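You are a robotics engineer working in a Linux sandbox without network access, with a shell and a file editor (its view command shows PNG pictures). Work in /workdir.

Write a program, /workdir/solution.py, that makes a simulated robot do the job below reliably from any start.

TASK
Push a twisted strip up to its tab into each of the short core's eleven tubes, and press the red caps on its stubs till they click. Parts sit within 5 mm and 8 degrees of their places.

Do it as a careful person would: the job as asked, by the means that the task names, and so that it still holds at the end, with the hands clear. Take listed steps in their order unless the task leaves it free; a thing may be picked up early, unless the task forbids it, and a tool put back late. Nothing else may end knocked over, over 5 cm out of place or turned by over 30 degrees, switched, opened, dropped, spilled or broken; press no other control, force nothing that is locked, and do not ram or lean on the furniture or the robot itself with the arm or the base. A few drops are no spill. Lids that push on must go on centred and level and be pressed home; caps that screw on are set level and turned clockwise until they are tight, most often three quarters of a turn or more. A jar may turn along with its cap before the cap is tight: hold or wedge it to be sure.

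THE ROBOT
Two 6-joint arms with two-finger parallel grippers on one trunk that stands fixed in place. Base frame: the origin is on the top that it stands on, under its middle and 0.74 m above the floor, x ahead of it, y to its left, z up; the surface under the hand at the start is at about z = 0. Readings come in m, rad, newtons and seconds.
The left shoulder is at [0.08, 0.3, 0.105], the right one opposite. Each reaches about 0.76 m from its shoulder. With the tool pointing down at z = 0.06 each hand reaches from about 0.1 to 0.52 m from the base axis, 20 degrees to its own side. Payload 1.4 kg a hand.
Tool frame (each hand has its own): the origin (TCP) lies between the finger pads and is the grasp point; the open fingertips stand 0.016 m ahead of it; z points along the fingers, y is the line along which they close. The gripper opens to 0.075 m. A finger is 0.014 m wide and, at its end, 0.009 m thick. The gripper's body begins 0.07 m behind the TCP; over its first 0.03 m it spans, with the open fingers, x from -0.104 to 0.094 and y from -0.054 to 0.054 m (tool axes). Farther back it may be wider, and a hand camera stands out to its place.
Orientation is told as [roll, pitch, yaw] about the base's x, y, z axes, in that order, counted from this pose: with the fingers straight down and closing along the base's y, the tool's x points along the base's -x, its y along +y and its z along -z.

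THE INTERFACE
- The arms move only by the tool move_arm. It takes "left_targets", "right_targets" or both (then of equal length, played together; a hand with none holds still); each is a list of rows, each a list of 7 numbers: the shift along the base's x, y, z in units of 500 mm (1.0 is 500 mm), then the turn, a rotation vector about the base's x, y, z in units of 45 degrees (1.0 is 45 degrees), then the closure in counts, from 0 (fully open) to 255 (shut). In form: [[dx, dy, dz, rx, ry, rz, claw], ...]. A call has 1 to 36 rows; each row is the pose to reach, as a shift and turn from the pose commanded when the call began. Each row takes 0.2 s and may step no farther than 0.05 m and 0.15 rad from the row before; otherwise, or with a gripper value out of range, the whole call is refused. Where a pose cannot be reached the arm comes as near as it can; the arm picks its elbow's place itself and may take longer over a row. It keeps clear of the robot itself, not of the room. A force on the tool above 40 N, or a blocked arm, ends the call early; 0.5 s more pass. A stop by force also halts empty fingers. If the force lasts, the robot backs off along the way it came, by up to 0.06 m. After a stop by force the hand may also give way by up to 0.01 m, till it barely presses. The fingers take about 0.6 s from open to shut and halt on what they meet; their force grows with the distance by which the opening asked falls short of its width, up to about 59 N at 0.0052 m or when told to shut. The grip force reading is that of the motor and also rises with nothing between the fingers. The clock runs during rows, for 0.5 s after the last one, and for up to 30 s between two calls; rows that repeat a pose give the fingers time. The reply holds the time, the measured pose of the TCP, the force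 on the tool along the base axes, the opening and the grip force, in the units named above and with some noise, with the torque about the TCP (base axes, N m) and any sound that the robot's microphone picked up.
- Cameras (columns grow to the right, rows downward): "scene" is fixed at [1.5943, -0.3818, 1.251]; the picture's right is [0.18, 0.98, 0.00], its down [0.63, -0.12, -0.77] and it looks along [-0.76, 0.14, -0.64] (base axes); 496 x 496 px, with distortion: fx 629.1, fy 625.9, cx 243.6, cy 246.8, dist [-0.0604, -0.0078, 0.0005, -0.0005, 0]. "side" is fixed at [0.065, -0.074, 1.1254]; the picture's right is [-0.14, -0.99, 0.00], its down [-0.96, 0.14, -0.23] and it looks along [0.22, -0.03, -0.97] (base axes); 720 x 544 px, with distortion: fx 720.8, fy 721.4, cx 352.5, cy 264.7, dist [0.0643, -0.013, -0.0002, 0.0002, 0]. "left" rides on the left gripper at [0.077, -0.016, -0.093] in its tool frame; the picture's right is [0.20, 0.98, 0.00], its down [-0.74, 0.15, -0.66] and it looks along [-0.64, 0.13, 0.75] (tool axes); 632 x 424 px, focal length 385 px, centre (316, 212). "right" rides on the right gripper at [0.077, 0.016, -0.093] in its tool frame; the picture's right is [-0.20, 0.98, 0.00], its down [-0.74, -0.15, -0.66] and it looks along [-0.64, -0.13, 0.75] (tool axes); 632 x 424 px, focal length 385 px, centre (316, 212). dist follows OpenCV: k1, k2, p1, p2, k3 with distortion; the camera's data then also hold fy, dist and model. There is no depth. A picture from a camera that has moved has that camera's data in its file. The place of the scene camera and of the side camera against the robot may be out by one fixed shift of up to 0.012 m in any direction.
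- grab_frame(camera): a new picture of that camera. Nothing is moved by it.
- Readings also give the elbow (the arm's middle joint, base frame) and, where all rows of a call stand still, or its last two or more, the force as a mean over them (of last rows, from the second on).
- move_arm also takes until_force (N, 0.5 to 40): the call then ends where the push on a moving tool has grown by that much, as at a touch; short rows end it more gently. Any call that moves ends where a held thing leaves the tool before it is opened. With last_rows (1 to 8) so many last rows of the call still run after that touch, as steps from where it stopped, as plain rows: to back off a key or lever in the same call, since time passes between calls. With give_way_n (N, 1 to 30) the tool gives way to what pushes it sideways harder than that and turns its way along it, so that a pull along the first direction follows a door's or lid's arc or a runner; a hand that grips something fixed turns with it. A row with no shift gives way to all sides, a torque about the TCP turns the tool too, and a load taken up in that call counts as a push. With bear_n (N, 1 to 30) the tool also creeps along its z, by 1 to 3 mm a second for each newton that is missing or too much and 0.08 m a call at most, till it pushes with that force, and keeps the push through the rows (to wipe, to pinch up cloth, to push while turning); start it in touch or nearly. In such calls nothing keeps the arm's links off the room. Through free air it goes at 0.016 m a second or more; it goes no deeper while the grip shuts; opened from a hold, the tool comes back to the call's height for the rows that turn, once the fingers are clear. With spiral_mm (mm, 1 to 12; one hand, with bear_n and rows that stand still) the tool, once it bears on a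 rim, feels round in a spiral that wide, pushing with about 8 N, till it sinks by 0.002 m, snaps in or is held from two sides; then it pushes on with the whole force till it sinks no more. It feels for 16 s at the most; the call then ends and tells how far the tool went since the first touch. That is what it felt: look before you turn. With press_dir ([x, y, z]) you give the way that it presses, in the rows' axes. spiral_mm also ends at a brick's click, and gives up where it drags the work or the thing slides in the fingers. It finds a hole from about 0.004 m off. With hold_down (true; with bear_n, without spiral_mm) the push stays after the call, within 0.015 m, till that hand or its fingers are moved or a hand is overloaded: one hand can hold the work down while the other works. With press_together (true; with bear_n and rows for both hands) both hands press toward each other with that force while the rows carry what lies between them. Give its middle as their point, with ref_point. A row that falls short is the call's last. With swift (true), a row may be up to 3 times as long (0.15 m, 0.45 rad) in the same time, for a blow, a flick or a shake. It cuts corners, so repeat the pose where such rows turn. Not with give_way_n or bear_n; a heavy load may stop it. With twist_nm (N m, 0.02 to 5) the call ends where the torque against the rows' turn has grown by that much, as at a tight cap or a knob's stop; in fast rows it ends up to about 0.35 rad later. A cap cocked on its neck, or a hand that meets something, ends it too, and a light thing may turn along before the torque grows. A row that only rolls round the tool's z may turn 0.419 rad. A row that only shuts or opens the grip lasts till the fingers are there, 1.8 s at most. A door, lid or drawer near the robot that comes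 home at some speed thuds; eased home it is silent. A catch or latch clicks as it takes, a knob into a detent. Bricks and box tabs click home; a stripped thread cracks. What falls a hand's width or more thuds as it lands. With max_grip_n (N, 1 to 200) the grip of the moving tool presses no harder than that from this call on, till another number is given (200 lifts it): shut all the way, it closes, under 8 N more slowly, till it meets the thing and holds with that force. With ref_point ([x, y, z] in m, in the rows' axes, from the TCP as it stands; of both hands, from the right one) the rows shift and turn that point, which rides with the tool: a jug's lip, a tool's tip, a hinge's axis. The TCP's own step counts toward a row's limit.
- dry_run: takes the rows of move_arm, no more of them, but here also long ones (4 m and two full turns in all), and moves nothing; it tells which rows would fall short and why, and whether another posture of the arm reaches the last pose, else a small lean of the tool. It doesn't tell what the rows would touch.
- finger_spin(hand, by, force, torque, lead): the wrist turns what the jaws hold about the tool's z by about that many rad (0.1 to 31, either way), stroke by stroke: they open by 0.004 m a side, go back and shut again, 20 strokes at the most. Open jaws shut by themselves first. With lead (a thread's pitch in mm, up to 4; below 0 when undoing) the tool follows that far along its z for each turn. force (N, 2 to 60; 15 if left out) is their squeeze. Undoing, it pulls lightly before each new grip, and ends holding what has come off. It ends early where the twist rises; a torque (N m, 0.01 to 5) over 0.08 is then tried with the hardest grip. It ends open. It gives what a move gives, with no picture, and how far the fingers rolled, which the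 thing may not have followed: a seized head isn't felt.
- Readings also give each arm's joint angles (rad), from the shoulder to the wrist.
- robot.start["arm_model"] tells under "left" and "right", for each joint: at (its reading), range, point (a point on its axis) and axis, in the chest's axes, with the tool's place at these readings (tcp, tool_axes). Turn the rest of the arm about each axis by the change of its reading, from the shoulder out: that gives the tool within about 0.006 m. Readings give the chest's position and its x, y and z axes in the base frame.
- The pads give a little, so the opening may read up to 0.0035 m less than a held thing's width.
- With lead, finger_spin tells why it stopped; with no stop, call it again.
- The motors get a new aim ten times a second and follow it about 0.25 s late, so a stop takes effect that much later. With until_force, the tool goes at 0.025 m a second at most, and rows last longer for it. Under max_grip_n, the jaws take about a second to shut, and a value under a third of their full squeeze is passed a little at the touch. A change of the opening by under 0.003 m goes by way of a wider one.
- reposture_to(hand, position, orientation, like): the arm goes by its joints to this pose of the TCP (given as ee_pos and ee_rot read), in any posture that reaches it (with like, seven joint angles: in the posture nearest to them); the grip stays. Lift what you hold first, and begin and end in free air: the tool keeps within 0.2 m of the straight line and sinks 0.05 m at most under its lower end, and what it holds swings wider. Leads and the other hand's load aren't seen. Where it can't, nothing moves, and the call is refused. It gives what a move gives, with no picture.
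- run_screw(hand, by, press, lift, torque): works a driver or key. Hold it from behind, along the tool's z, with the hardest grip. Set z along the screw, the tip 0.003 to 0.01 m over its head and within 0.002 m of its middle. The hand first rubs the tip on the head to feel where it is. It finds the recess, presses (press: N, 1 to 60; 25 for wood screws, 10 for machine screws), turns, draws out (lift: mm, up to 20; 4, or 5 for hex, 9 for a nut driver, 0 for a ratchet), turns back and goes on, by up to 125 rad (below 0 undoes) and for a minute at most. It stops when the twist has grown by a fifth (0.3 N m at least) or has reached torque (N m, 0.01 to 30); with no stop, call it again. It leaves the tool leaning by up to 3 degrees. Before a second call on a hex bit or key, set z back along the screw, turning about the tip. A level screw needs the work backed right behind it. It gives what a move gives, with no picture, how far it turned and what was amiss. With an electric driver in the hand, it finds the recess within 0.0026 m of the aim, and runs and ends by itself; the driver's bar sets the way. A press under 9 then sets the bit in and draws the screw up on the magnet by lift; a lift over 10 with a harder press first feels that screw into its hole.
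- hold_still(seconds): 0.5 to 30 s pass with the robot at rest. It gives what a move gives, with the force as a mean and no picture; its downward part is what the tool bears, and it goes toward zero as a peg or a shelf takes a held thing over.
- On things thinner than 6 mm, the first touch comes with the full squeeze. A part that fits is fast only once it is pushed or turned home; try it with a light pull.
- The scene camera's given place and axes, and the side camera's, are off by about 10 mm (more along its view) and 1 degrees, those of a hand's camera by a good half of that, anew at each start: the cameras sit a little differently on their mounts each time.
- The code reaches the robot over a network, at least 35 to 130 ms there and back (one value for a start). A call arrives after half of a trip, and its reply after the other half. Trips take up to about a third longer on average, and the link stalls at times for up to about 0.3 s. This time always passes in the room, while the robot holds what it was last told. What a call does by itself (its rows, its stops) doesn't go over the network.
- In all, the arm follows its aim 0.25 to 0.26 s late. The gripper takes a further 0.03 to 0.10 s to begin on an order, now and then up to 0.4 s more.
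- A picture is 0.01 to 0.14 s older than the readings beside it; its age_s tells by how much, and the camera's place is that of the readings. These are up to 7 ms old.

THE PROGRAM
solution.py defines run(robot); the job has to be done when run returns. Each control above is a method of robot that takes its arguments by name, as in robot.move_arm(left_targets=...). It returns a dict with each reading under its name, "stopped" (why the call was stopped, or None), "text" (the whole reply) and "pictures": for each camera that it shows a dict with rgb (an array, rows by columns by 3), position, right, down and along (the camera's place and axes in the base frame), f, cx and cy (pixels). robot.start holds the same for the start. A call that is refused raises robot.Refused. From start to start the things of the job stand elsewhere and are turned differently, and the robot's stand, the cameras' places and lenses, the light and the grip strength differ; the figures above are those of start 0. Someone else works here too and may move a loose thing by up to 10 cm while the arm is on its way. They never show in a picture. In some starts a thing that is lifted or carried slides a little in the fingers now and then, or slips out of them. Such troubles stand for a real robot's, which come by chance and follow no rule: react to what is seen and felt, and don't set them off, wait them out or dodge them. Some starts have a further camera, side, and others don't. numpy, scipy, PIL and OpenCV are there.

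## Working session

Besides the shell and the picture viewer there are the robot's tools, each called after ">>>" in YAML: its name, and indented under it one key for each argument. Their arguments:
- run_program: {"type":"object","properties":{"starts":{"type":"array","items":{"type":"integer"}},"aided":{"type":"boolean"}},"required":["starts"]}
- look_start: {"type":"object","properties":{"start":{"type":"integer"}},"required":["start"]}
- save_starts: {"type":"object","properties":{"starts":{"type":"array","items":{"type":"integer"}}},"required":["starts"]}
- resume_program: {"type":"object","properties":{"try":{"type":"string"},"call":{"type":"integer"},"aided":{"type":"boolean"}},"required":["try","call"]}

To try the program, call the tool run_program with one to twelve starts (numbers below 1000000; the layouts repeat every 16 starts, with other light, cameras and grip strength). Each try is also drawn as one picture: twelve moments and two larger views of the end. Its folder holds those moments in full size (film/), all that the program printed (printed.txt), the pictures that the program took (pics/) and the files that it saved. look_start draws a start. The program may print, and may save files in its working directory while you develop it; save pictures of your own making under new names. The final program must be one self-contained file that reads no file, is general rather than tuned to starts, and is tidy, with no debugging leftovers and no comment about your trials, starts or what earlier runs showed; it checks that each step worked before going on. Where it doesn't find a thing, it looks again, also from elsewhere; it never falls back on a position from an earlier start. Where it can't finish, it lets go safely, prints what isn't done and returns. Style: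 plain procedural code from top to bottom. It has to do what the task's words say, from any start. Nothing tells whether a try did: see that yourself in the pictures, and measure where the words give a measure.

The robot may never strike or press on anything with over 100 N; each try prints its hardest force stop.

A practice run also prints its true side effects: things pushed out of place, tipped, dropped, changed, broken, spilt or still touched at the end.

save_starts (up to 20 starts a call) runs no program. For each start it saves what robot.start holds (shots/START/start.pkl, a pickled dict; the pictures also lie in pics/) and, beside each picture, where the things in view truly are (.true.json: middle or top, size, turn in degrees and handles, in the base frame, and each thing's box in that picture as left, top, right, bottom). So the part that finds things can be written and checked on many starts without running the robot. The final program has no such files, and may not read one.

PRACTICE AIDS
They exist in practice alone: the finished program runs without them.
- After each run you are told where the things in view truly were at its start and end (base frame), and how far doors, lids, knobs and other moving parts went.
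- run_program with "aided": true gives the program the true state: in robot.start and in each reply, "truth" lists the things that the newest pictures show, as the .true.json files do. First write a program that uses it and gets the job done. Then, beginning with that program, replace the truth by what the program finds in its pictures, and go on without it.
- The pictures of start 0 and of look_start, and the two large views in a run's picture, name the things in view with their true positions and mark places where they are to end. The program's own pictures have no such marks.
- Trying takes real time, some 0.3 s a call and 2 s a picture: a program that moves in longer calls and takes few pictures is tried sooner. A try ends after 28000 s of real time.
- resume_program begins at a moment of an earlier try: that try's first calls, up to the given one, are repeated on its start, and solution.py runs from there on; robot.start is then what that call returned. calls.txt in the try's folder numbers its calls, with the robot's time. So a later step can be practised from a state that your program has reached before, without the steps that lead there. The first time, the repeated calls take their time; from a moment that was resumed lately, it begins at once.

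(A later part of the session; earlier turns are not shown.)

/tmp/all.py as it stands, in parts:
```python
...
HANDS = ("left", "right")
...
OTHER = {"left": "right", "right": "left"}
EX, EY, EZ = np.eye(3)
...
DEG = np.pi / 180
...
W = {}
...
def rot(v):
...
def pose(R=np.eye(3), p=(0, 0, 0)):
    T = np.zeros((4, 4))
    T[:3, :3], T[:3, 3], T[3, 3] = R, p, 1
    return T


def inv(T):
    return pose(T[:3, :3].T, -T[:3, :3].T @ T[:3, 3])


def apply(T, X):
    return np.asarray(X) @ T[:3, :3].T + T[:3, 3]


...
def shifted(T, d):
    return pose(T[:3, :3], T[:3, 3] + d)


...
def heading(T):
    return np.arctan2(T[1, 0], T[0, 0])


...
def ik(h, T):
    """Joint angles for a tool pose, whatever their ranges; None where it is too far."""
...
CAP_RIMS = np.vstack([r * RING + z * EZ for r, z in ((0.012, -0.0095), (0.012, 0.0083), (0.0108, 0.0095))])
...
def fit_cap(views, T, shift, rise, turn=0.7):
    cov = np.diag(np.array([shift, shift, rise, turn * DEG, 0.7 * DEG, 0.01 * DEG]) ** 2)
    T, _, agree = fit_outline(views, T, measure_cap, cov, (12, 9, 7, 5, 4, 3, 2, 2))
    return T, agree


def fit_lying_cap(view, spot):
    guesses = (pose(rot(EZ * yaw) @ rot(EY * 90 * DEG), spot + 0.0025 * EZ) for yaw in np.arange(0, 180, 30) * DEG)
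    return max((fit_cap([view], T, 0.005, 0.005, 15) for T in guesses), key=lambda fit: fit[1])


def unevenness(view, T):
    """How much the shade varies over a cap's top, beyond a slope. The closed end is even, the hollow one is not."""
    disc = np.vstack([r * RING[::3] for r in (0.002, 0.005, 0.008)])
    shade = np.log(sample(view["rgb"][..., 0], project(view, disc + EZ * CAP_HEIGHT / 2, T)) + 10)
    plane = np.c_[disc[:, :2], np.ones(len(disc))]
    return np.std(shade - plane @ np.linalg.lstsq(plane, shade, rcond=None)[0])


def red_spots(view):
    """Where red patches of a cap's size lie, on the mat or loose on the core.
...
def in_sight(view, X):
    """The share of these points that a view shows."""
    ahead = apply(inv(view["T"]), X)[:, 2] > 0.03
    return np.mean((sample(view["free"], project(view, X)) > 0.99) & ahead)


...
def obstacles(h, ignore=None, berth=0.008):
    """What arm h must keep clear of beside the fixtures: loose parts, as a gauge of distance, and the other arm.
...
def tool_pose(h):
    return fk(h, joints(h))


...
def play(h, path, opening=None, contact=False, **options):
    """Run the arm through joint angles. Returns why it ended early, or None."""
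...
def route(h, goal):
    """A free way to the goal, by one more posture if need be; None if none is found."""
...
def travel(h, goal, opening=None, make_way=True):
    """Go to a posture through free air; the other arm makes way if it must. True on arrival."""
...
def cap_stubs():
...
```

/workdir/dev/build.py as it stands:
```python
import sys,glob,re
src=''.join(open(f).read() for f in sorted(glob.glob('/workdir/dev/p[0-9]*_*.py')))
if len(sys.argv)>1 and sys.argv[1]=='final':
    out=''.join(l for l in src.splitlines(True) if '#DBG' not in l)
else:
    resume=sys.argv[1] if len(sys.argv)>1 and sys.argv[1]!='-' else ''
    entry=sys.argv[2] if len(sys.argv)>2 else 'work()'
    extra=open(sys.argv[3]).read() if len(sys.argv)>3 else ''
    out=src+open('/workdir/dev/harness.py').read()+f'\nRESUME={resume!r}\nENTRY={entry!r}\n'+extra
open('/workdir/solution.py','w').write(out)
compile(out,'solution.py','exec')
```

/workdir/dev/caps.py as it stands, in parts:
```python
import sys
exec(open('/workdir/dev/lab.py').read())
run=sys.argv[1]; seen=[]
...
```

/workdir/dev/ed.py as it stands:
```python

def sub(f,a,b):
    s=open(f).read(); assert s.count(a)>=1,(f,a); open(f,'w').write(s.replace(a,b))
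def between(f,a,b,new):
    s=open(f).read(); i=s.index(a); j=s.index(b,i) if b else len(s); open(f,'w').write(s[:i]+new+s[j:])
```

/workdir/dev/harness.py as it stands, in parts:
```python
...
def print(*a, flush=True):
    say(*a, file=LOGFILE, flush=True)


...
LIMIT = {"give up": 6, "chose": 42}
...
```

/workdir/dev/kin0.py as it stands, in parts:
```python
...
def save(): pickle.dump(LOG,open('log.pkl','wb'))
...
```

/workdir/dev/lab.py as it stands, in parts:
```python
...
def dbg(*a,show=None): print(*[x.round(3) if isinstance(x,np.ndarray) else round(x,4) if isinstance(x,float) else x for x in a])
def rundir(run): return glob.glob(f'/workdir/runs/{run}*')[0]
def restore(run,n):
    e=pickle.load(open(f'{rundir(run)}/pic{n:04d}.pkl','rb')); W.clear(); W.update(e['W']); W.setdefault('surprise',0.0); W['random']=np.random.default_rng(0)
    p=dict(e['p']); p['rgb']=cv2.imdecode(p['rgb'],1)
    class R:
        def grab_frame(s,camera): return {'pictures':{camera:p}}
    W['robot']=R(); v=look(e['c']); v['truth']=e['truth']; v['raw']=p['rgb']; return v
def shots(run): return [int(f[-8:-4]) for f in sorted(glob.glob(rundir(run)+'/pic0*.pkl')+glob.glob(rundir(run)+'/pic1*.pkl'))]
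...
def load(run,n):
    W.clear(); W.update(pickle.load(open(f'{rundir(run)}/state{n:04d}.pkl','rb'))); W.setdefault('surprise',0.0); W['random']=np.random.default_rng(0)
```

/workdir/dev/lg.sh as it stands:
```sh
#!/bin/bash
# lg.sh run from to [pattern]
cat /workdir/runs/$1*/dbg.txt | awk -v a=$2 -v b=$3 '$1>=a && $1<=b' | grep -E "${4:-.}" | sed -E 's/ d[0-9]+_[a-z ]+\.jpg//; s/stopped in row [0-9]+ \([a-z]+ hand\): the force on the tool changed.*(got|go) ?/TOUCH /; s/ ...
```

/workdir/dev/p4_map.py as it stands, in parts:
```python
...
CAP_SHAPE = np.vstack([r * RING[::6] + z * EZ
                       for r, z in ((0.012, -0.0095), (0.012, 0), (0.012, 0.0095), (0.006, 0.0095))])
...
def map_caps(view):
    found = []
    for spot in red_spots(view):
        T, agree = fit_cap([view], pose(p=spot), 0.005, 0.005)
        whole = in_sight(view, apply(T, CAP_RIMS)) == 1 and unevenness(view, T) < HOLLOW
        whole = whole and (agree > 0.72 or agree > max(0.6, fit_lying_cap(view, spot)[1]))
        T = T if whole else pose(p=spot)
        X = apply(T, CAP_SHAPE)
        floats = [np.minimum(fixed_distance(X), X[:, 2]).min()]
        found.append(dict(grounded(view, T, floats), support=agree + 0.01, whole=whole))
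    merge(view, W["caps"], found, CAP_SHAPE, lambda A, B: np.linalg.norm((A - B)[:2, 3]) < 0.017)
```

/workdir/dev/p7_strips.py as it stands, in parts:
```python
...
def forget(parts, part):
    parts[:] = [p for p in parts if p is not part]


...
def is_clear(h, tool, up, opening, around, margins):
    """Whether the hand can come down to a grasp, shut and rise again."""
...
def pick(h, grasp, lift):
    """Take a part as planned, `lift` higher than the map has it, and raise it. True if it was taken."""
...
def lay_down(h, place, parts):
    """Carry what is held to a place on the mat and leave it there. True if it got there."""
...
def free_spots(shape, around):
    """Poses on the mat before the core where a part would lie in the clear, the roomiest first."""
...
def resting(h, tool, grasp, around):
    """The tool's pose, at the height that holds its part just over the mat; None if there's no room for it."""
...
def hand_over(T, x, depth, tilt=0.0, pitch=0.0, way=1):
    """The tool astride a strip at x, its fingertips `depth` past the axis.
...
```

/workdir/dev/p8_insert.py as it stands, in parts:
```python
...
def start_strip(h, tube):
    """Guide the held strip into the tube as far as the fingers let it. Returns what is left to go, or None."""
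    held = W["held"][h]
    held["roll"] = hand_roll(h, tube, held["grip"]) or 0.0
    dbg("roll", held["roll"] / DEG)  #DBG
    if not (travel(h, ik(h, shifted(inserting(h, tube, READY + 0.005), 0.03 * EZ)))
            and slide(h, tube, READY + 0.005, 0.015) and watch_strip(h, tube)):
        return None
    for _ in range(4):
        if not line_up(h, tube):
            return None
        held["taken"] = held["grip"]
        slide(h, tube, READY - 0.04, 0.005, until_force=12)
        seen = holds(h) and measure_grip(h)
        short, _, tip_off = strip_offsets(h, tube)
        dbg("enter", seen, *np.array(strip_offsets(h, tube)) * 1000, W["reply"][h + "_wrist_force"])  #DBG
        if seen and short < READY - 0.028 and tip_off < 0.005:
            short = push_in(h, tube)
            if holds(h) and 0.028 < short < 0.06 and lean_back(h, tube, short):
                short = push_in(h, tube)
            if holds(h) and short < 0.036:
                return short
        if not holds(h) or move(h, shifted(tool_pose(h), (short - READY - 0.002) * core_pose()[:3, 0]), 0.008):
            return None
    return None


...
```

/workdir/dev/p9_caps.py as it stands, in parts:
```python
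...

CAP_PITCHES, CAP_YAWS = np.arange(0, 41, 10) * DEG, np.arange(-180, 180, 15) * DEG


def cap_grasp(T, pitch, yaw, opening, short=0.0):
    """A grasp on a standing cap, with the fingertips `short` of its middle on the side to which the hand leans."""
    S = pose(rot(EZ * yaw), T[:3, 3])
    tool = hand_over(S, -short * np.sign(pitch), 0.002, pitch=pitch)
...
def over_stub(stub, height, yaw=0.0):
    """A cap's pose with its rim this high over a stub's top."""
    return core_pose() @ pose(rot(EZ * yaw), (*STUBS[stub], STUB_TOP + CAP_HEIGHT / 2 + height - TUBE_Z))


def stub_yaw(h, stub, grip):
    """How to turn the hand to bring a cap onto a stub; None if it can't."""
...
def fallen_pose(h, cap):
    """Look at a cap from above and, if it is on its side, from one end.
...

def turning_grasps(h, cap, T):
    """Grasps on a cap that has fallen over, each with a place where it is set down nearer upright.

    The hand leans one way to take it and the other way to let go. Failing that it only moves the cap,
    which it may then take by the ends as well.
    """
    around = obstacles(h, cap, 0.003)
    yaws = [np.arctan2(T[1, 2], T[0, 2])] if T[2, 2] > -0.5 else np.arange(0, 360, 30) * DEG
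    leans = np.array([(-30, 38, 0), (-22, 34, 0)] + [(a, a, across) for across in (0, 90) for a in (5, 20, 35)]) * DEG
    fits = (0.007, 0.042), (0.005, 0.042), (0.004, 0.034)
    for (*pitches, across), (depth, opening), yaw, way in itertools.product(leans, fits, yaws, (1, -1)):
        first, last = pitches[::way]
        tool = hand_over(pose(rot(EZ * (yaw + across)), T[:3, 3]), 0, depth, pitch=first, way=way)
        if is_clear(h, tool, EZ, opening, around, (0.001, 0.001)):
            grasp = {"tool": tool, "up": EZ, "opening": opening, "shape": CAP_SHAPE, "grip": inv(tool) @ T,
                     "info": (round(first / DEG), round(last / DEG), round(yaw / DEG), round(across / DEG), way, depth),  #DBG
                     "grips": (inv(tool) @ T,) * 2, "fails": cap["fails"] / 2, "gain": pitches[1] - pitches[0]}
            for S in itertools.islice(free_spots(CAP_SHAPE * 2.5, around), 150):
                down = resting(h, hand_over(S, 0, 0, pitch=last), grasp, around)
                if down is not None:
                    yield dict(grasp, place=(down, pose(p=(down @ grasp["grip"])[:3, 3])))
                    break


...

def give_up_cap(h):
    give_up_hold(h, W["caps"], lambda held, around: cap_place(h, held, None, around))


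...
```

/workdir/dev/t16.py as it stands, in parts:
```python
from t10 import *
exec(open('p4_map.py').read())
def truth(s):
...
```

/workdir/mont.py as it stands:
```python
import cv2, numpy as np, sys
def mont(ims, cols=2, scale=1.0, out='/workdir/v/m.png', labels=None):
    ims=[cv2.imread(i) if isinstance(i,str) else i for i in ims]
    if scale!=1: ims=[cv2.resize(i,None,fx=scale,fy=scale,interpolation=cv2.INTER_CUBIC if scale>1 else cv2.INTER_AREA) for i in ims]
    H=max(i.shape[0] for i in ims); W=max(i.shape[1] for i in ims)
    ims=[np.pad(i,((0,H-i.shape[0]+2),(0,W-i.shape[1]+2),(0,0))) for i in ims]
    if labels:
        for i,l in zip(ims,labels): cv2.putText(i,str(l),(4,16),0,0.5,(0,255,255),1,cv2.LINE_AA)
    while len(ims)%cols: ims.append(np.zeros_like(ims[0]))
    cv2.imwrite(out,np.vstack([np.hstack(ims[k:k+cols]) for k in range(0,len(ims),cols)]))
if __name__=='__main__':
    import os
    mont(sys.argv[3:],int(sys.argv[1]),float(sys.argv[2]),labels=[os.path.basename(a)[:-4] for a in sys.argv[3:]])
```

```bash
cd /workdir/dev; W=170 ./lg.sh 049_start195 1228 1400 "chose|plan|turn|fallen|end|give|laid|>>|press|Not|close|scan" | head -50; ls x_*.py | tr '\n' ' '; cat > /tmp/t6.py <<'EOF'
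exec(open('/workdir/dev/lab.py').read())
import random
rows=[]
runs=[d.split('/')[-1] for d in sorted(glob.glob('/workdir/runs/0[34][0-9]_start*'))]
for run in runs[int(sys.argv[1])::2]:
    S=shots(run); random.seed(1); cnt=[0,0]
    random.shuffle(S)
    for n in S:
        e=pickle.load(open(f'{rundir(run)}/pic{n:04d}.pkl','rb'))
        tr=[t for t in e['truth'] or [] if t['name'][0]=='r' and t['centre'][2]<0.02 and t['centre'][2]>0]
        if not tr or n<40: continue
        lying=any(60<t['tilt']<120 for t in tr)
        if cnt[lying]>=(25 if lying else 4): continue
        try: v=restore(run,n)
        except Exception as ex: break
        for spot in red_spots(v):
            t=min(tr,key=lambda t:np.linalg.norm(t['centre']-spot))
            if np.linalg.norm(t['centre']-spot)>0.035 or spot[2]>0.03: continue
            T,a=fit_cap([v],pose(p=spot),0.005,0.005)
            if in_sight(v,apply(T,CAP_RIMS))<1: continue
            cnt[60<t['tilt']<120]+=1
            rows.append((t['tilt'],a,fit_lying_cap(v,spot)[1],unevenness(v,T),np.linalg.norm(v['T'][:3,3]-spot)))
        if cnt[0]>=4 and not any(cnt[1:]) and S.index(n)>60: break
np.save(f'/tmp/caps{sys.argv[1]}.npy',rows)
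EOF
(timeout 400 python /tmp/t6.py 0 > /tmp/o0.txt 2>&1 &); timeout 400 python /tmp/t6.py 1 > /tmp/o1.txt 2>&1; sleep 20; cat /tmp/o0.txt /tmp/o1.txt | tail -5; python - <<'EOF'
import numpy as np
R=np.vstack([np.load(f'/tmp/caps{k}.npy') for k in (0,1)]); np.set_printoptions(precision=2,suppress=True,linewidth=180)
st=R[R[:,0]<20]; ly=R[(R[:,0]>60)&(R[:,0]<120)]; print(len(st),len(ly))
for name,f in dict(old=lambda r:(r[:,1]>0.72)|(r[:,1]>np.maximum(0.6,r[:,2])),new=lambda r:(r[:,1]>0.93)|(r[:,1]>np.maximum(0.6,r[:,2]-0.05)),new2=lambda r:(r[:,1]>0.93)|(r[:,1]>np.maximum(0.6,r[:,2]-0.12))).items():
    print(name,[(f(r)&(r[:,3]<0.04)).mean().round(3) for r in (st,ly)])
print(ly[np.argsort(-ly[:,1])][:12,1:]); print(st[np.argsort(st[:,1]-st[:,2])][:12,1:])
EOF
```

```text
1229   >> the right tool went since the first touch: [-0.0019, 0.0009, 0.0003]
1242   >> the right tool went since the first touch: [-0.0019, 0.0008, 0.0003]
1244 give up True [0.421,-0.188,0.142] 
1252 laid [0.272,-0.033,0.009] 8.089 1.399e-13 0.0225 
1254 chose cap 1 right [0.272,-0.033,0.009] False 
1256 close False 0.5641 [0.272,-0.03,0.01] 0 0
1258 scan False 0.5641 [0.272,-0.03,0.01] 0 0
1258 plan 4.337e-18 None None 
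1260 fallen 0.6081 1 0.04375 [0.272,-0.033,0.012] [0.991,0.133,0.002] [([0.59, 0.2, 0.012], 90), ([0.265, -0.034, 0.012], 90)]
1262 end 0.9867 0.06764 [-0.2,0.9,2.5,0.4,-0.1,0.0]
1262 turn right (5, 5, 8, 0, 1, 0.007) [0.276,0.04,0.012] 
1277 laid [0.276,0.04,0.012] 0 0 0.0228 
1279 chose cap 1 right [0.276,0.04,0.012] False 
1281 close False 0.5235 [0.276,0.05,0.01] 0 0
1283 scan False 0.5235 [0.276,0.05,0.01] 0 0
1283 plan 4.337e-18 None None 
1285 fallen 0.3378 1 0.03272 [0.274,0.049,0.013] [0.826,-0.563,-0.002] [([0.59, 0.2, 0.012], 90), ([0.269, 0.045, 0.012], 90)]
1287 end 1 0.07928 [1.8,-2.0,-0.1,-0.4,0.0,0.0]
1287 turn right (5, 5, -34, 0, -1, 0.007) [0.282,0.051,0.012] 
1301 laid [0.282,0.051,0.012] 0 0 0.0226 
1303 chose cap 1 right [0.282,0.051,0.012] False 
1305 close False 0.51 [0.286,0.057,0.01] 0 0
1307 scan False 0.5911 [0.284,0.058,0.01] 0 0
1307 plan 4.337e-18 None None 
1309 fallen 0.5 0.9067 0.02845 [0.282,0.058,0.014] [0.98,0.199,-0.005] [([0.59, 0.2, 0.012], 90), ([0.276, 0.055, 0.012], 90)]
1311 end 1 0.01938 [1.3,-0.3,0.3,0.1,0.1,-0.0]
1311 turn right (38, -30, -168, 0, -1, 0.004) [0.192,-0.431,0.013] 
1325 laid [0.192,-0.431,0.013] 0 0 0.0226 
1328 chose cap 1 right [0.192,-0.431,0.013] False 
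1330 close True 1.01 [0.192,-0.426,0.01] -3.694e-05 -0.17
1331 plan -0.000141 (10, -75, 0.046, 0.0) False 
1350   >> heard: snap
1350 press True [-0.1,-0.6,-3.0] [1.8, -0.1, 13.7] 
x_dry.py x_dry2.py x_rel.py 276 56
old [np.float64(0.913), np.float64(0.054)]
new [np.float64(0.913), np.float64(0.0)]
new2 [np.float64(0.92), np.float64(0.0)]
[[0.81 1.   0.04 0.38]
 [0.75 1.   0.03 0.2 ]
 [0.74 0.92 0.05 0.22]
 [0.73 1.   0.04 0.22]
 [0.72 1.   0.06 0.44]
 [0.68 1.   0.05 0.21]
 [0.66 1.   0.07 0.34]
 [0.66 1.   0.08 0.34]
 [0.65 1.   0.04 0.28]
 [0.64 0.99 0.04 0.25]
 [0.62 1.   0.05 0.21]
 [0.61 1.   0.02 0.17]]
[[0.28 0.6  0.06 0.29]
 [0.68 0.77 0.01 0.36]
 [0.65 0.73 0.02 0.42]
 [0.59 0.66 0.02 0.37]
 [0.76 0.79 0.01 0.21]
 [0.73 0.76 0.02 0.51]
 [0.66 0.68 0.06 0.21]
 [0.43 0.45 0.09 0.38]
 [0.69 0.71 0.11 0.28]
 [0.59 0.59 0.12 0.32]
 [0.99 0.99 0.   0.38]
 [1.   1.   0.02 0.33]]
```

```bash
cd /workdir/dev; cat > /tmp/e1.py <<'EOF'
from ed import sub, between
sub("p4_map.py", "(agree > 0.72 or agree > max(0.6, fit_lying_cap(view, spot)[1]))", "(agree > 0.93 or agree > max(0.6, fit_lying_cap(view, spot)[1] - 0.12))")
sub("p8_insert.py", "0.028 < short < 0.06 and", "0.028 < short < 0.07 and")
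sub("p9_caps.py", '''np.arange(-180, 180, 15) * DEG

''', '''np.arange(-180, 180, 15) * DEG
# The hand's leans on a fallen cap: the two pitches between which it turns the cap, and its yaw from the cap's axis.
TURNS = np.array([(-30, 38, 0), (-22, 34, 0)]) * DEG
SHIFTS = np.array([(pitch, pitch, across) for across in (0, 90) for pitch in (5, 20, 35)]) * DEG

''')
between("p9_caps.py", "def turning_grasps(", "def give_up_cap", '''def fallen_grasps(h, T, around, leans):
    """Clear grasps on a fallen cap, each with the pitch at which the hand is to let go."""
    yaws = [np.arctan2(T[1, 2], T[0, 2])] if T[2, 2] > -0.5 else np.arange(0, 360, 30) * DEG
    fits = (0.007, 0.042), (0.005, 0.042), (0.004, 0.034)
    for (*pitches, across), (depth, opening), yaw, way in itertools.product(leans, fits, yaws, (1, -1)):
        first, last = pitches[::way]
        tool = hand_over(pose(rot(EZ * (yaw + across)), T[:3, 3]), 0, depth, pitch=first, way=way)
        if is_clear(h, tool, EZ, opening, around, (0.001, 0.001)):
            yield {"tool": tool, "up": EZ, "opening": opening, "shape": CAP_SHAPE, "pitch": last,
                   "info": (round(first / DEG), round(last / DEG), round(yaw / DEG), round(across / DEG), way, depth),  #DBG
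                   "grip": inv(tool) @ T, "grips": (inv(tool) @ T,) * 2}


def turning_plan(h, cap, T, leans):
    """A grasp on a fallen cap with a place where it is set down nearly upright, or else can be turned; or None."""
    def turnable(S):
        lies = (shifted(S, d * EX) for d in (-0.015, 0.015))
        return all(any(next(fallen_grasps(arm, L, around, TURNS), None) for arm in HANDS) for L in lies)

    around = obstacles(h, cap, 0.003)
    for grasp in itertools.islice(fallen_grasps(h, T, around, leans), 4):
        for S in itertools.islice(free_spots(CAP_SHAPE * 2.5, around), 200):
            down = resting(h, hand_over(S, 0, 0, pitch=grasp["pitch"]), grasp, around)
            if down is not None and (leans is TURNS or turnable(down @ grasp["grip"])):
                return dict(grasp, fails=cap["fails"] / 2, place=(down, pose(p=(down @ grasp["grip"])[:3, 3])))
    return None


def turn_cap(eye, cap):
    """If a cap has fallen over, turn it toward upright, or take it to where there is room for that."""
    T = fallen_pose(eye, cap)
    for leans, h in () if T is None else itertools.product((TURNS, SHIFTS), (eye, OTHER[eye])):
        grasp = turning_plan(h, cap, T, leans)
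        dbg("turn", h, grasp and grasp["info"], grasp and grasp["place"][1][:3, 3])  #DBG
        if grasp and travel(h, ik(h, shifted(grasp["tool"], 0.08 * EZ)), grasp["opening"]):
            if pick(h, grasp, cap["lift"]):
                forget(W["caps"], cap)
                if not lay_down(h, grasp["place"], W["caps"]):
                    give_up_cap(h)
            return


''')
EOF
PYTHONPATH=.:$PYTHONPATH python /tmp/e1.py; cat > /tmp/t4.py <<'EOF'
exec(open('/workdir/dev/lab.py').read())
v=restore('048_start195',1128)
class R:
    def dry_run(s,**k): return {'text':''}
W['robot']=R()
cap=[c for c in W['caps']][0]
for p,yaw in (((0.297,-0.222),0.06),((0.263,0.03),0),((0.263,0.03),3.14),((0.28,0.05),1.5),((0.2,0.1),-1.5),((0.15,-0.1),0.7),((0.3,0.35),2.4),((0.48,-0.3),1.0),((0.52,0.2),1.0),((0.59,0.2),2.1),((0.32,0.0),1.5),((0.32,0.0),0)):
  T=pose(rot(EZ*yaw)@rot(EY*90*DEG),(*p,0.012)); t=time.time()
  for leans,h in itertools.product((TURNS,SHIFTS),HANDS):
    g=turning_plan(h,cap,T,leans)
    if g: print(p,yaw,h,g['info'],g['place'][1][:3,3],round(heading(g['place'][0]@g['grip']@pose(rot(-EY*90*DEG)))/DEG),round(time.time()-t,1)); break
  else: print(p,yaw,None,round(time.time()-t,1))
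EOF
python /tmp/t4.py
cat > /tmp/x.py <<'EOF'
def work():
    W["filled"][:] = True
    W["strips"][:] = W["strips"]
    rng = np.random.default_rng(int(W["cal"][25] * 1e6) % 1000 + 5)
    real = press_cap
    drops = [2]
    def dropping(h, stub):
        if drops[0] and stub == 2 - drops[0]:
            drops[0] -= 1
            held = W["held"][h]
            goal = ik(h, over_stub(stub, 0.04, stub_yaw(h, stub, held["grip"]) or 0) @ inv(held["grip"]))
            path = route(h, goal)
            if path:
                k = int(rng.integers(1, len(path) + 1))
                play(h, path[:k], np.r_[[0.0] * (k - 1), 0.04])
                dbg("DROPPED", k, len(path), tool_pose(h)[:3, 3])
                return False
        return real(h, stub)
    globals()["press_cap"] = dropping
    LIMIT["chose"] = 16
    cap_stubs()
EOF
python build.py - 'work()' /tmp/x.py
```

```text
(0.297, -0.222) 0.06 right (20, 20, 3, 0, 1, 0.004) [ 0.251 -0.153  0.012] -48 1.2
(0.263, 0.03) 0 left (5, 5, 0, 0, 1, 0.007) [0.215 0.027 0.012] 39 1.1
(0.263, 0.03) 3.14 left (-22, 34, 180, 0, 1, 0.007) [ 0.244 -0.092  0.015] -2 0.2
(0.28, 0.05) 1.5 left (34, -22, 86, 0, -1, 0.007) [ 0.19  -0.086  0.015] -155 0.2
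(0.2, 0.1) -1.5 right (38, -30, -86, 0, -1, 0.005) [0.195 0.035 0.013] 150 0.2
(0.15, -0.1) 0.7 left (-30, 38, 40, 0, 1, 0.007) [ 0.213 -0.065  0.013] 23 0.2
(0.3, 0.35) 2.4 None 0.1
(0.48, -0.3) 1.0 right (20, 20, 57, 0, 1, 0.007) [0.195 0.039 0.012] 64 1.0
(0.52, 0.2) 1.0 None 0.1
(0.59, 0.2) 2.1 None 0.1
(0.32, 0.0) 1.5 None 0.1
(0.32, 0.0) 0 left (35, 35, 0, 0, 1, 0.005) [0.181 0.096 0.012] -20 0.8
```

```bash
cd /workdir/dev; cat /tmp/x.py; cat build.py; wc -l p*.py
```

```text
def work():
    W["filled"][:] = True
    W["strips"][:] = W["strips"]
    rng = np.random.default_rng(int(W["cal"][25] * 1e6) % 1000 + 5)
    real = press_cap
    drops = [2]
    def dropping(h, stub):
        if drops[0] and stub == 2 - drops[0]:
            drops[0] -= 1
            held = W["held"][h]
            goal = ik(h, over_stub(stub, 0.04, stub_yaw(h, stub, held["grip"]) or 0) @ inv(held["grip"]))
            path = route(h, goal)
            if path:
                k = int(rng.integers(1, len(path) + 1))
                play(h, path[:k], np.r_[[0.0] * (k - 1), 0.04])
                dbg("DROPPED", k, len(path), tool_pose(h)[:3, 3])
                return False
        return real(h, stub)
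    globals()["press_cap"] = dropping
    LIMIT["chose"] = 16
    cap_stubs()
import sys,glob,re
src=''.join(open(f).read() for f in sorted(glob.glob('/workdir/dev/p[0-9]*_*.py')))
if len(sys.argv)>1 and sys.argv[1]=='final':
    out=''.join(l for l in src.splitlines(True) if '#DBG' not in l)
else:
    resume=sys.argv[1] if len(sys.argv)>1 and sys.argv[1]!='-' else ''
    entry=sys.argv[2] if len(sys.argv)>2 else 'work()'
    extra=open(sys.argv[3]).read() if len(sys.argv)>3 else ''
    out=src+open('/workdir/dev/harness.py').read()+f'\nRESUME={resume!r}\nENTRY={entry!r}\n'+extra
open('/workdir/solution.py','w').write(out)
compile(out,'solution.py','exec')
   203 p1_base.py
   252 p2_see.py
   226 p3_strip.py
   194 p4_map.py
   348 p5_move.py
   106 p6_find.py
   335 p7_strips.py
   355 p8_insert.py
   293 p9_caps.py
   128 p9_main.py
  2440 total
```

```bash
cd /workdir/dev; cat p9_caps.py; cat p9_main.py
```

```text
# ---------------------------------------------------------------- caps on stubs

CAP_PITCHES, CAP_YAWS = np.arange(0, 41, 10) * DEG, np.arange(-180, 180, 15) * DEG
# The hand's leans on a fallen cap: the two pitches between which it turns the cap, and its yaw from the cap's axis.
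TURNS = np.array([(-30, 38, 0), (-22, 34, 0)]) * DEG
SHIFTS = np.array([(pitch, pitch, across) for across in (0, 90) for pitch in (5, 20, 35)]) * DEG


def cap_grasp(T, pitch, yaw, opening, short=0.0):
    """A grasp on a standing cap, with the fingertips `short` of its middle on the side to which the hand leans."""
    S = pose(rot(EZ * yaw), T[:3, 3])
    tool = hand_over(S, -short * np.sign(pitch), 0.002, pitch=pitch)
    return {"tool": tool, "up": EZ, "opening": opening, "shape": CAP_SHAPE, "pitch": pitch,
            "info": (round(pitch / DEG), round(yaw / DEG), opening, short),  #DBG
            "grip": inv(tool) @ S, "grips": (inv(tool) @ S,) * 2}


def cap_grasps(h, T, around, margin, pitches, variety=0.0):
    """Clear grasps from above, the best first."""
    def cost(pitch, yaw, opening):
        return 3 * abs(pitch - 0.15) + abs(wrap(yaw - natural)) / 2 - 40 * opening + variety * W["random"].random()

    natural = np.arctan2(T[1, 3] - 0.3 * SIDE[h], T[0, 3] - 0.06) / 2
    for choice in sorted(itertools.product(pitches, CAP_YAWS, (0.046, 0.036)), key=lambda c: cost(*c)):
        grasp = cap_grasp(T, *choice)
        if is_clear(h, grasp["tool"], EZ, grasp["opening"], around, (max(margin, 0.001), margin)):
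            yield grasp


def low_grasps(h, T, around):
    """Clear grasps that come in aslant to a cap by the mouths, and draw it out from under the tabs."""
    for short, pitch, yaw in itertools.product((0, 0.004), np.array([40, -30, -38, -20]) * DEG, CAP_YAWS):
        grasp = cap_grasp(T, pitch, yaw, 0.036, short)
        grasp.update(up=-grasp["tool"][:3, 2], out=0.005 * EZ - 0.025 * core_pose()[:3, 0])
        if (is_clear(h, grasp["tool"], grasp["up"], 0.036, around, (0.001, 0.004))
                and is_clear(h, shifted(grasp["tool"], grasp["out"]), EZ, 0.024, around, (0.001, 0.004))):
            yield grasp


def over_stub(stub, height, yaw=0.0):
    """A cap's pose with its rim this high over a stub's top."""
    return core_pose() @ pose(rot(EZ * yaw), (*STUBS[stub], STUB_TOP + CAP_HEIGHT / 2 + height - TUBE_Z))


def stub_yaw(h, stub, grip):
    """How to turn the hand to bring a cap onto a stub; None if it can't."""
    around = obstacles(h)
    for yaw in sorted(np.arange(-60, 61, 10) * DEG, key=abs):
        qs = [ik(h, over_stub(stub, height, yaw) @ inv(grip)) for height in (0.04, 0.01, -0.02)]
        if all(in_range(q, 0.1) for q in qs) and np.all(clearances(h, qs[1], 0.04, around)[:2] > (0.002, 0.012)):
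            return yaw
    return None


def stub_pitches(h, stub):
    """The pitches of the hand with which an arm can bring a cap onto a stub, or onto none in particular."""
    return [pitch for pitch in CAP_PITCHES
            if stub is None or stub_yaw(h, stub, inv(hand_over(np.eye(4), 0, 0.002, pitch=pitch))) is not None]


def cap_place(h, grasp, stub, around):
    """Where to stand a cap so that it can be taken to the stub from there: the tool's pose and the cap's."""
    pitches = {arm: stub_pitches(arm, stub) for arm in HANDS}
    for S in itertools.islice(free_spots(CAP_SHAPE * 1.6, around), 150):
        tool = resting(h, S @ inv(grasp["grip"]), grasp, around)
        if tool is not None and any(next(cap_grasps(arm, S, around, 0.008, pitches[arm]), None) for arm in HANDS):
            return tool, tool @ grasp["grip"]
    return None


def cap_plan(h, cap, stub, direct, margin):
    """A grasp that brings the cap to the stub, or else one with a place to stand it; or None."""
    T, around, variety = cap["T"], obstacles(h, cap, 0.003), max(cap["fails"] - 1.3, 0) / 2
    if direct:
        return None if stub is None else next(cap_grasps(h, T, around, margin, stub_pitches(h, stub), variety), None)
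    low = low_grasps(h, T, around) if margin < 0 and by_the_mouths(apply(T, CAP_SHAPE)).any() else ()
    for grasp in itertools.chain(itertools.islice(cap_grasps(h, T, around, margin, CAP_PITCHES, variety), 3),
                                 itertools.islice(low, 4)):
        place = cap_place(h, grasp, stub, around)
        if place:
            return dict(grasp, place=place)
    return None


def choose_cap(caps, stub, manners):
    """The cap, arm and grasp to go on with. With no stub given, the cap is only to be stood elsewhere."""
    jobs = []
    for cap, h, (direct, margin) in itertools.product(caps, HANDS, manners):
        y = cap["T"][1, 3]
        cost = (not direct) + 1.2 * cap["fails"] + 1.5 * (margin < 0) + 0.5 * (not cap["whole"]) - y * SIDE[h]
        if cap["fails"] < 8:
            jobs.append((cost + (0 if stub is None else abs(y - over_stub(stub, 0)[1, 3])), cap, h, direct, margin))
    for _, cap, h, direct, margin in sorted(jobs, key=lambda job: job[0]):
        grasp = cap_plan(h, cap, stub, direct, margin)
        if grasp:
            return cap, h, grasp
    return None


def fallen_pose(h, cap):
    """Look at a cap from above and, if it is on its side, from one end.

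    Returns its pose, with z toward the closed end; None if it stands or isn't made out.
    """
    X = apply(cap["T"], CAP_SHAPE)
    view = scan(h, X, distances=(0.15, 0.22)) or scan(h, X, distances=(0.18, 0.3))
    spot = cap["T"][:3, 3]
    if view is None or cap["whole"]:
        return None
    (T, on_end), (S, on_side) = fit_cap([view], pose(p=spot), 0.005, 0.005), fit_lying_cap(view, spot)
    dbg("fallen", on_end, on_side, unevenness(view, T), S[:3, 3], S[:3, 2], true_caps(), show=(view, [(T if on_end > on_side else S, measure_cap)]))  #DBG
    if on_end > max(0.72, on_side - 0.15):
        return pose(DOWN, spot) if unevenness(view, T) > HOLLOW else None
    S = pose(S[:3, :3], spot + 0.0025 * EZ)
    for end in sorted((S, S @ pose(DOWN)), key=lambda E: E[0, 2]) if on_side > 0.7 else ():
        bearing = np.arctan2(end[1, 2], end[0, 2]) / DEG
        if go_to_see(h, apply(S, CAP_SHAPE), eyes_round(spot, (0.15, 0.22), (bearing - 20, bearing + 20), (35, 55))):
            view = look(h)
            seen, agree = fit_cap([view], end, 0.003, 0.003, 5)
            dbg("end", agree, unevenness(view, seen), gap(end, seen) * SC, show=(view, [(seen, measure_cap)]))  #DBG
            if agree > 0.6:
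                return end @ pose(DOWN) if unevenness(view, seen) > HOLLOW else end
    return None


def fallen_grasps(h, T, around, leans):
    """Clear grasps on a fallen cap, each with the pitch at which the hand is to let go."""
    yaws = [np.arctan2(T[1, 2], T[0, 2])] if T[2, 2] > -0.5 else np.arange(0, 360, 30) * DEG
    fits = (0.007, 0.042), (0.005, 0.042), (0.004, 0.034)
    for (*pitches, across), (depth, opening), yaw, way in itertools.product(leans, fits, yaws, (1, -1)):
        first, last = pitches[::way]
        tool = hand_over(pose(rot(EZ * (yaw + across)), T[:3, 3]), 0, depth, pitch=first, way=way)
        if is_clear(h, tool, EZ, opening, around, (0.001, 0.001)):
            yield {"tool": tool, "up": EZ, "opening": opening, "shape": CAP_SHAPE, "pitch": last,
                   "info": (round(first / DEG), round(last / DEG), round(yaw / DEG), round(across / DEG), way, depth),  #DBG
                   "grip": inv(tool) @ T, "grips": (inv(tool) @ T,) * 2}


def turning_plan(h, cap, T, leans):
    """A grasp on a fallen cap with a place where it is set down nearly upright, or else can be turned; or None."""
    def turnable(S):
        lies = (shifted(S, d * EX) for d in (-0.015, 0.015))
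        return all(any(next(fallen_grasps(arm, L, around, TURNS), None) for arm in HANDS) for L in lies)

    around = obstacles(h, cap, 0.003)
    for grasp in itertools.islice(fallen_grasps(h, T, around, leans), 4):
        for S in itertools.islice(free_spots(CAP_SHAPE * 2.5, around), 200):
            down = resting(h, hand_over(S, 0, 0, pitch=grasp["pitch"]), grasp, around)
            if down is not None and (leans is TURNS or turnable(down @ grasp["grip"])):
                return dict(grasp, fails=cap["fails"] / 2, place=(down, pose(p=(down @ grasp["grip"])[:3, 3])))
    return None


def turn_cap(eye, cap):
    """If a cap has fallen over, turn it toward upright, or take it to where there is room for that."""
    T = fallen_pose(eye, cap)
    for leans, h in () if T is None else itertools.product((TURNS, SHIFTS), (eye, OTHER[eye])):
        grasp = turning_plan(h, cap, T, leans)
        dbg("turn", h, grasp and grasp["info"], grasp and grasp["place"][1][:3, 3])  #DBG
        if grasp and travel(h, ik(h, shifted(grasp["tool"], 0.08 * EZ)), grasp["opening"]):
            if pick(h, grasp, cap["lift"]):
                forget(W["caps"], cap)
                if not lay_down(h, grasp["place"], W["caps"]):
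                    give_up_cap(h)
            return


def give_up_cap(h):
    give_up_hold(h, W["caps"], lambda held, around: cap_place(h, held, None, around))


def measure_held_cap(h, stub):
    """Measure the held cap against its stub with both hands' cameras. False if that fails."""
    held, tool = W["held"][h], tool_pose(h)
    beside, own = look(OTHER[h]), look(h)
    views = [beside, own] if sight_core(beside) else [own]
    own["T"] = tool @ mount(h)
    seen = tool @ held["grip"]  #DBG
    sight_stub(own, stub)
    T, agree = fit_cap([own], own["T"] @ inv(mount(h)) @ held["grip"], 0.003, 0.003)
    T, both = fit_cap(views, T, 0.003, 0.003)
    dbg("cap grip", len(views), W["dbg"], agree, both, gap(seen, T) * SC, true_caps(), show=(own, [(T, measure_cap)]))  #DBG
    dbg("cap side", np.linalg.norm((beside["T"] - T)[:3, 3]), show=(beside, [(T, measure_cap)]))  #DBG
    if max(agree, both) < 0.5:
        return False
    held["grip"] = inv(tool) @ T
    return True


def cap_height(h):
    """How far the held cap's rim is over the stubs' tops."""
    return (tool_pose(h) @ W["held"][h]["grip"])[2, 3] - over_stub(0, 0)[2, 3]


def clicked():
    return "snap" in W["reply"]["text"]


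def start_cap(h, stub, yaw):
    """Bring the held cap down over the stub. True once it has sunk onto it."""
    def at(height):
        return over_stub(stub, height, yaw) @ inv(W["held"][h]["grip"])

    if not travel(h, ik(h, at(0.04))):
        return False
    for tries in range(5):
        if tries % 2 == 0:
            subject = np.vstack([apply(over_stub(stub, z), CAP_SHAPE[:12:2]) for z in (0.015, -0.015)])
            watch(h, subject, over_stub(stub, 0)[:3, 3], [at(z) for z in (0.05, 0.015, -0.02)])
        move(h, at(0.015), 0.012)
        settle(h, at(0.015))
        if not holds(h):
            return False
        if not measure_held_cap(h, stub):
            continue
        for height in (0.009, 0.006, 0.004, 0.0025):
            move(h, at(height))
        dbg("over", (tool_pose(h) - at(0))[:3, 3] * 1000)  #DBG
        move(h, at(-0.009), 0.003, contact=True)
        dbg("sunk", (tool_pose(h) - at(0))[:3, 3] * 1000, W["reply"][h + "_wrist_force"])  #DBG
        if cap_height(h) > -0.005 and tries:
            play(h, [commanded(h)] * 2, bear_n=12, spiral_mm=6, press_dir=[0, 0, -1])
        if cap_height(h) < -0.005:
            return True
        move(h, shifted(tool_pose(h), 0.008 * EZ), 0.004)
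    move(h, at(0.04), 0.012)
    return False


def press_down(h, home):
    """Press straight down on a cap, harder by degrees, till it clicks; then ease off. True if it clicked."""
    heard = clicked()
    for beyond in (0.008, 0.013, 0.018):
        if heard or move(h, shifted(home, -beyond * EZ), 0.003, contact=True):
            break
        heard = clicked()
        dbg("press", heard, (tool_pose(h) - home)[:3, 3] * 1000, W["reply"][h + "_wrist_force"])  #DBG
    heard = heard or clicked()
    move(h, tool_pose(h), contact=True)
    return heard


def check_cap(h, stub):
    """Look at a stub. Returns how far its cap is above home, or None if it has none."""
    home = over_stub(stub, COLLAR_TOP - STUB_TOP)
    X = np.vstack([apply(home, CAP_SHAPE[::2]), apply(core_pose(), core_marks())])
    for _ in range(3):
        if go_to_see(h, X, eyes_round(home[:3, 3], (0.17, 0.26), (150, 210), (30, 45))):
            view = look(h)
            if sight_core(view):
                T, agree = fit_cap([view], home, 0.0005, 0.006)
                dbg("cap seen", agree, gap(home, T) * SC, true_caps(), show=(view, [(T, measure_cap)]))  #DBG
                if agree > 0.5:
                    return gap(home, T)[2]
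    return None


def press_cap(h, stub):
    """Press the held cap onto a stub. True if it has left the hand that way."""
    yaw, pitch = stub_yaw(h, stub, W["held"][h]["grip"]), W["held"][h]["pitch"]
    if yaw is None or not start_cap(h, stub, yaw):
        return False
    home = over_stub(stub, COLLAR_TOP - STUB_TOP, yaw)
    heard = press_down(h, home @ inv(W["held"][h]["grip"]))
    let_go(h, 0.016)
    on_top = hand_over(home, 0.007 * np.cos(pitch), -CAP_HEIGHT / 2 - 0.007 * np.sin(pitch), pitch=pitch)
    for presses in range(3):
        proud = check_cap(h, stub)
        W["capped"][stub] = proud is not None or heard
        W["clicked"][stub] = heard if proud is None else proud < 0.002 and (heard or presses > 0)
        if W["clicked"][stub] or proud is None or not travel(h, ik(h, shifted(on_top, 0.03 * EZ)), 0):
            break
        settle(h, shifted(on_top, 0.02 * EZ))
        heard = press_down(h, on_top)
        move(h, shifted(on_top, 0.04 * EZ), 0.015)
    return True


def cap_step(caps, stub, manners=MANNERS):
    """Put one of these caps on the stub, or stand it somewhere better. False if none can be had."""
    job = choose_cap(caps, stub, manners)
    if job is None:
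        return False
    cap, h, grasp = job
    dbg("chose", "cap", stub, h, cap["T"][:3, 3], "place" in grasp)  #DBG
    grasp = take(h, cap, W["caps"], CAP_SHAPE, grasp, lambda h, c, *how: cap_plan(h, c, stub, *how), manners)
    if grasp and not (lay_down(h, grasp["place"], W["caps"]) if "place" in grasp else press_cap(h, stub)):
        give_up_cap(h)
    elif not grasp and cap["support"] and not cap["whole"]:
        turn_cap(h, cap)
    return True


# ---------------------------------------------------------------- the job

def feel_empty_fingers():
    still = [[0, 0, 0, 0, 0, 0, 255]] * 4
    reply = call("move_arm", left_targets=still, right_targets=still)
    W["empty"] = {h: (reply[h + "_opening"], reply[h + "_grip_force"]) for h in HANDS}
    dbg("empty", W["empty"])  #DBG


def attempt(step, *arguments):
    """Run one step of the job. If it breaks off, empty the hands so that the next can begin."""
    try:
        return step(*arguments)
    except (ArithmeticError, TypeError, ValueError) as error:
        print("A step broke off:", error, traceback.format_exc()[-700:])  #DBG
        print("A step broke off:", error)
    for h in HANDS:
        if W["held"][h] is not None:
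            (give_up_cap if W["held"][h]["shape"] is CAP_SHAPE else give_up_strip)(h)
    return True


def clearing_step(tube):
    """Take away a part that the tabs would shut in, or a strip that crowds one. False if there is none to be had.

    The strips go before a cap that needs a tight grasp, and not into a tube that is over such a part.
    """
    caps = [cap for cap in W["caps"] if by_the_mouths(apply(cap["T"], CAP_SHAPE)).any()]
    X = endangered()
    strips = [strip for strip in W["strips"]
              if crowding(apply(strip["T"], SPINE), X).min() < (0.055 if strip["fails"] < 0.5 else 0.001)]
    over = np.any(abs(apply(inv(in_tube(tube, 0)), X)[:, 1]) < 0.06)
    return (cap_step(caps, None, ROOMY) or strip_step(strips, tube, ASIDE if over else MANNERS)
            or cap_step(caps, None) or over and freeing_step(strips, tube))


def freeing_step(strips, tube):
    """With none of these strips to be had otherwise: take away a cap beside one, or else a strip as best can be."""
    caps = [cap for strip in strips for cap in caps_beside(strip["T"])]
    return cap_step(caps, None) or strip_step(strips, tube, LAST_RESORT)


def fill_tubes():
    """Fill the tubes in turn. Caps are moved if the tabs would shut them in, or if they bar the last strips."""
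    surveys, missing = 0, 0
    for _ in range(90):
        checkpoint()  #DBG
        if W["filled"].all() or surveys > 3:
            break
        if parts_missing() > missing:
            survey(mat_points()[by_the_mouths(mat_points())])
            dbg("missing", missing, parts_missing())  #DBG
        missing = parts_missing()
        if not (attempt(clearing_step, next_tube()) or attempt(strip_step, W["strips"], next_tube())
                or surveys and attempt(freeing_step, W["strips"], next_tube())):
            surveys += 1
            survey(mat_points())
            dbg_map()  #DBG


def inspect_tabs():
    """Look at every tab and seat again those that have shifted, till they and their neighbours are right."""
    doubtful = W["filled"].copy()
    for _ in range(3 * TUBES):
        if not doubtful.any():
            break
        checkpoint()  #DBG
        tube = int(np.argmax(doubtful))
        h = max(HANDS, key=lambda arm: can_insert(arm, tube) + SIDE[arm] * in_tube(tube, 0)[1, 3])
        make_room(h, seating_way(h, tube))
        short, roll, sure = check_tab(h, tube)
        W["seated"][tube], doubtful[tube] = sure and short < 0.0035 and abs(roll) < 5.5 * DEG, False
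        if not W["seated"][tube]:
            seat(h, tube, short, roll)
            doubtful |= W["filled"] & (abs(np.arange(TUBES) - tube) == 1)


def cap_stubs():
    surveys = 0
    for _ in range(30):
        checkpoint()  #DBG
        if all(W["capped"]) or surveys > 2:
            break
        if not any(attempt(cap_step, W["caps"], stub) for stub, done in enumerate(W["capped"]) if not done):
            surveys += 1
            survey(mat_points())


def report():
    for tube in np.flatnonzero(~W["seated"]):
        print(f"Not done: tube {tube + 1} from the left", "is not seated." if W["filled"][tube] else "has no strip.")
    for stub, side in enumerate(HANDS):
        if not W["clicked"][stub]:
            print(f"Not done: the {side} stub", "has a cap that isn't home." if W["capped"][stub] else "has no cap.")


def work():
    for _ in range(3):
        fill_tubes()
        filled = W["filled"].copy()
        attempt(inspect_tabs)
        if np.array_equal(filled, W["filled"]):
            break
    cap_stubs()
    attempt(inspect_tabs)


def run(robot):
    W.update(robot=robot, reply=robot.start, random=np.random.default_rng(0), strips=[], caps=[],
             filled=np.zeros(TUBES, bool), seated=np.zeros(TUBES, bool), capped=[False, False], clicked=[False, False],
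             claw=dict.fromkeys(HANDS, 0), aim=dict.fromkeys(HANDS), held=dict.fromkeys(HANDS),
             tints={h: [] for h in HANDS})
    W["mount"] = {h: inv(read_pose(h)) @ given_pose(robot.start["pictures"][h]) for h in HANDS}
    start_calibration()
    feel_empty_fingers()
    for h in HANDS:
        park(h)
    if any(calibrate_arms(limit) for limit in (50, 50, 100, 400)):
        survey(mat_points())
        dbg_map()  #DBG
        work()
    else:
        print("Not done: the core was not found.")
    for h in HANDS:
        park(h)
    report()
```

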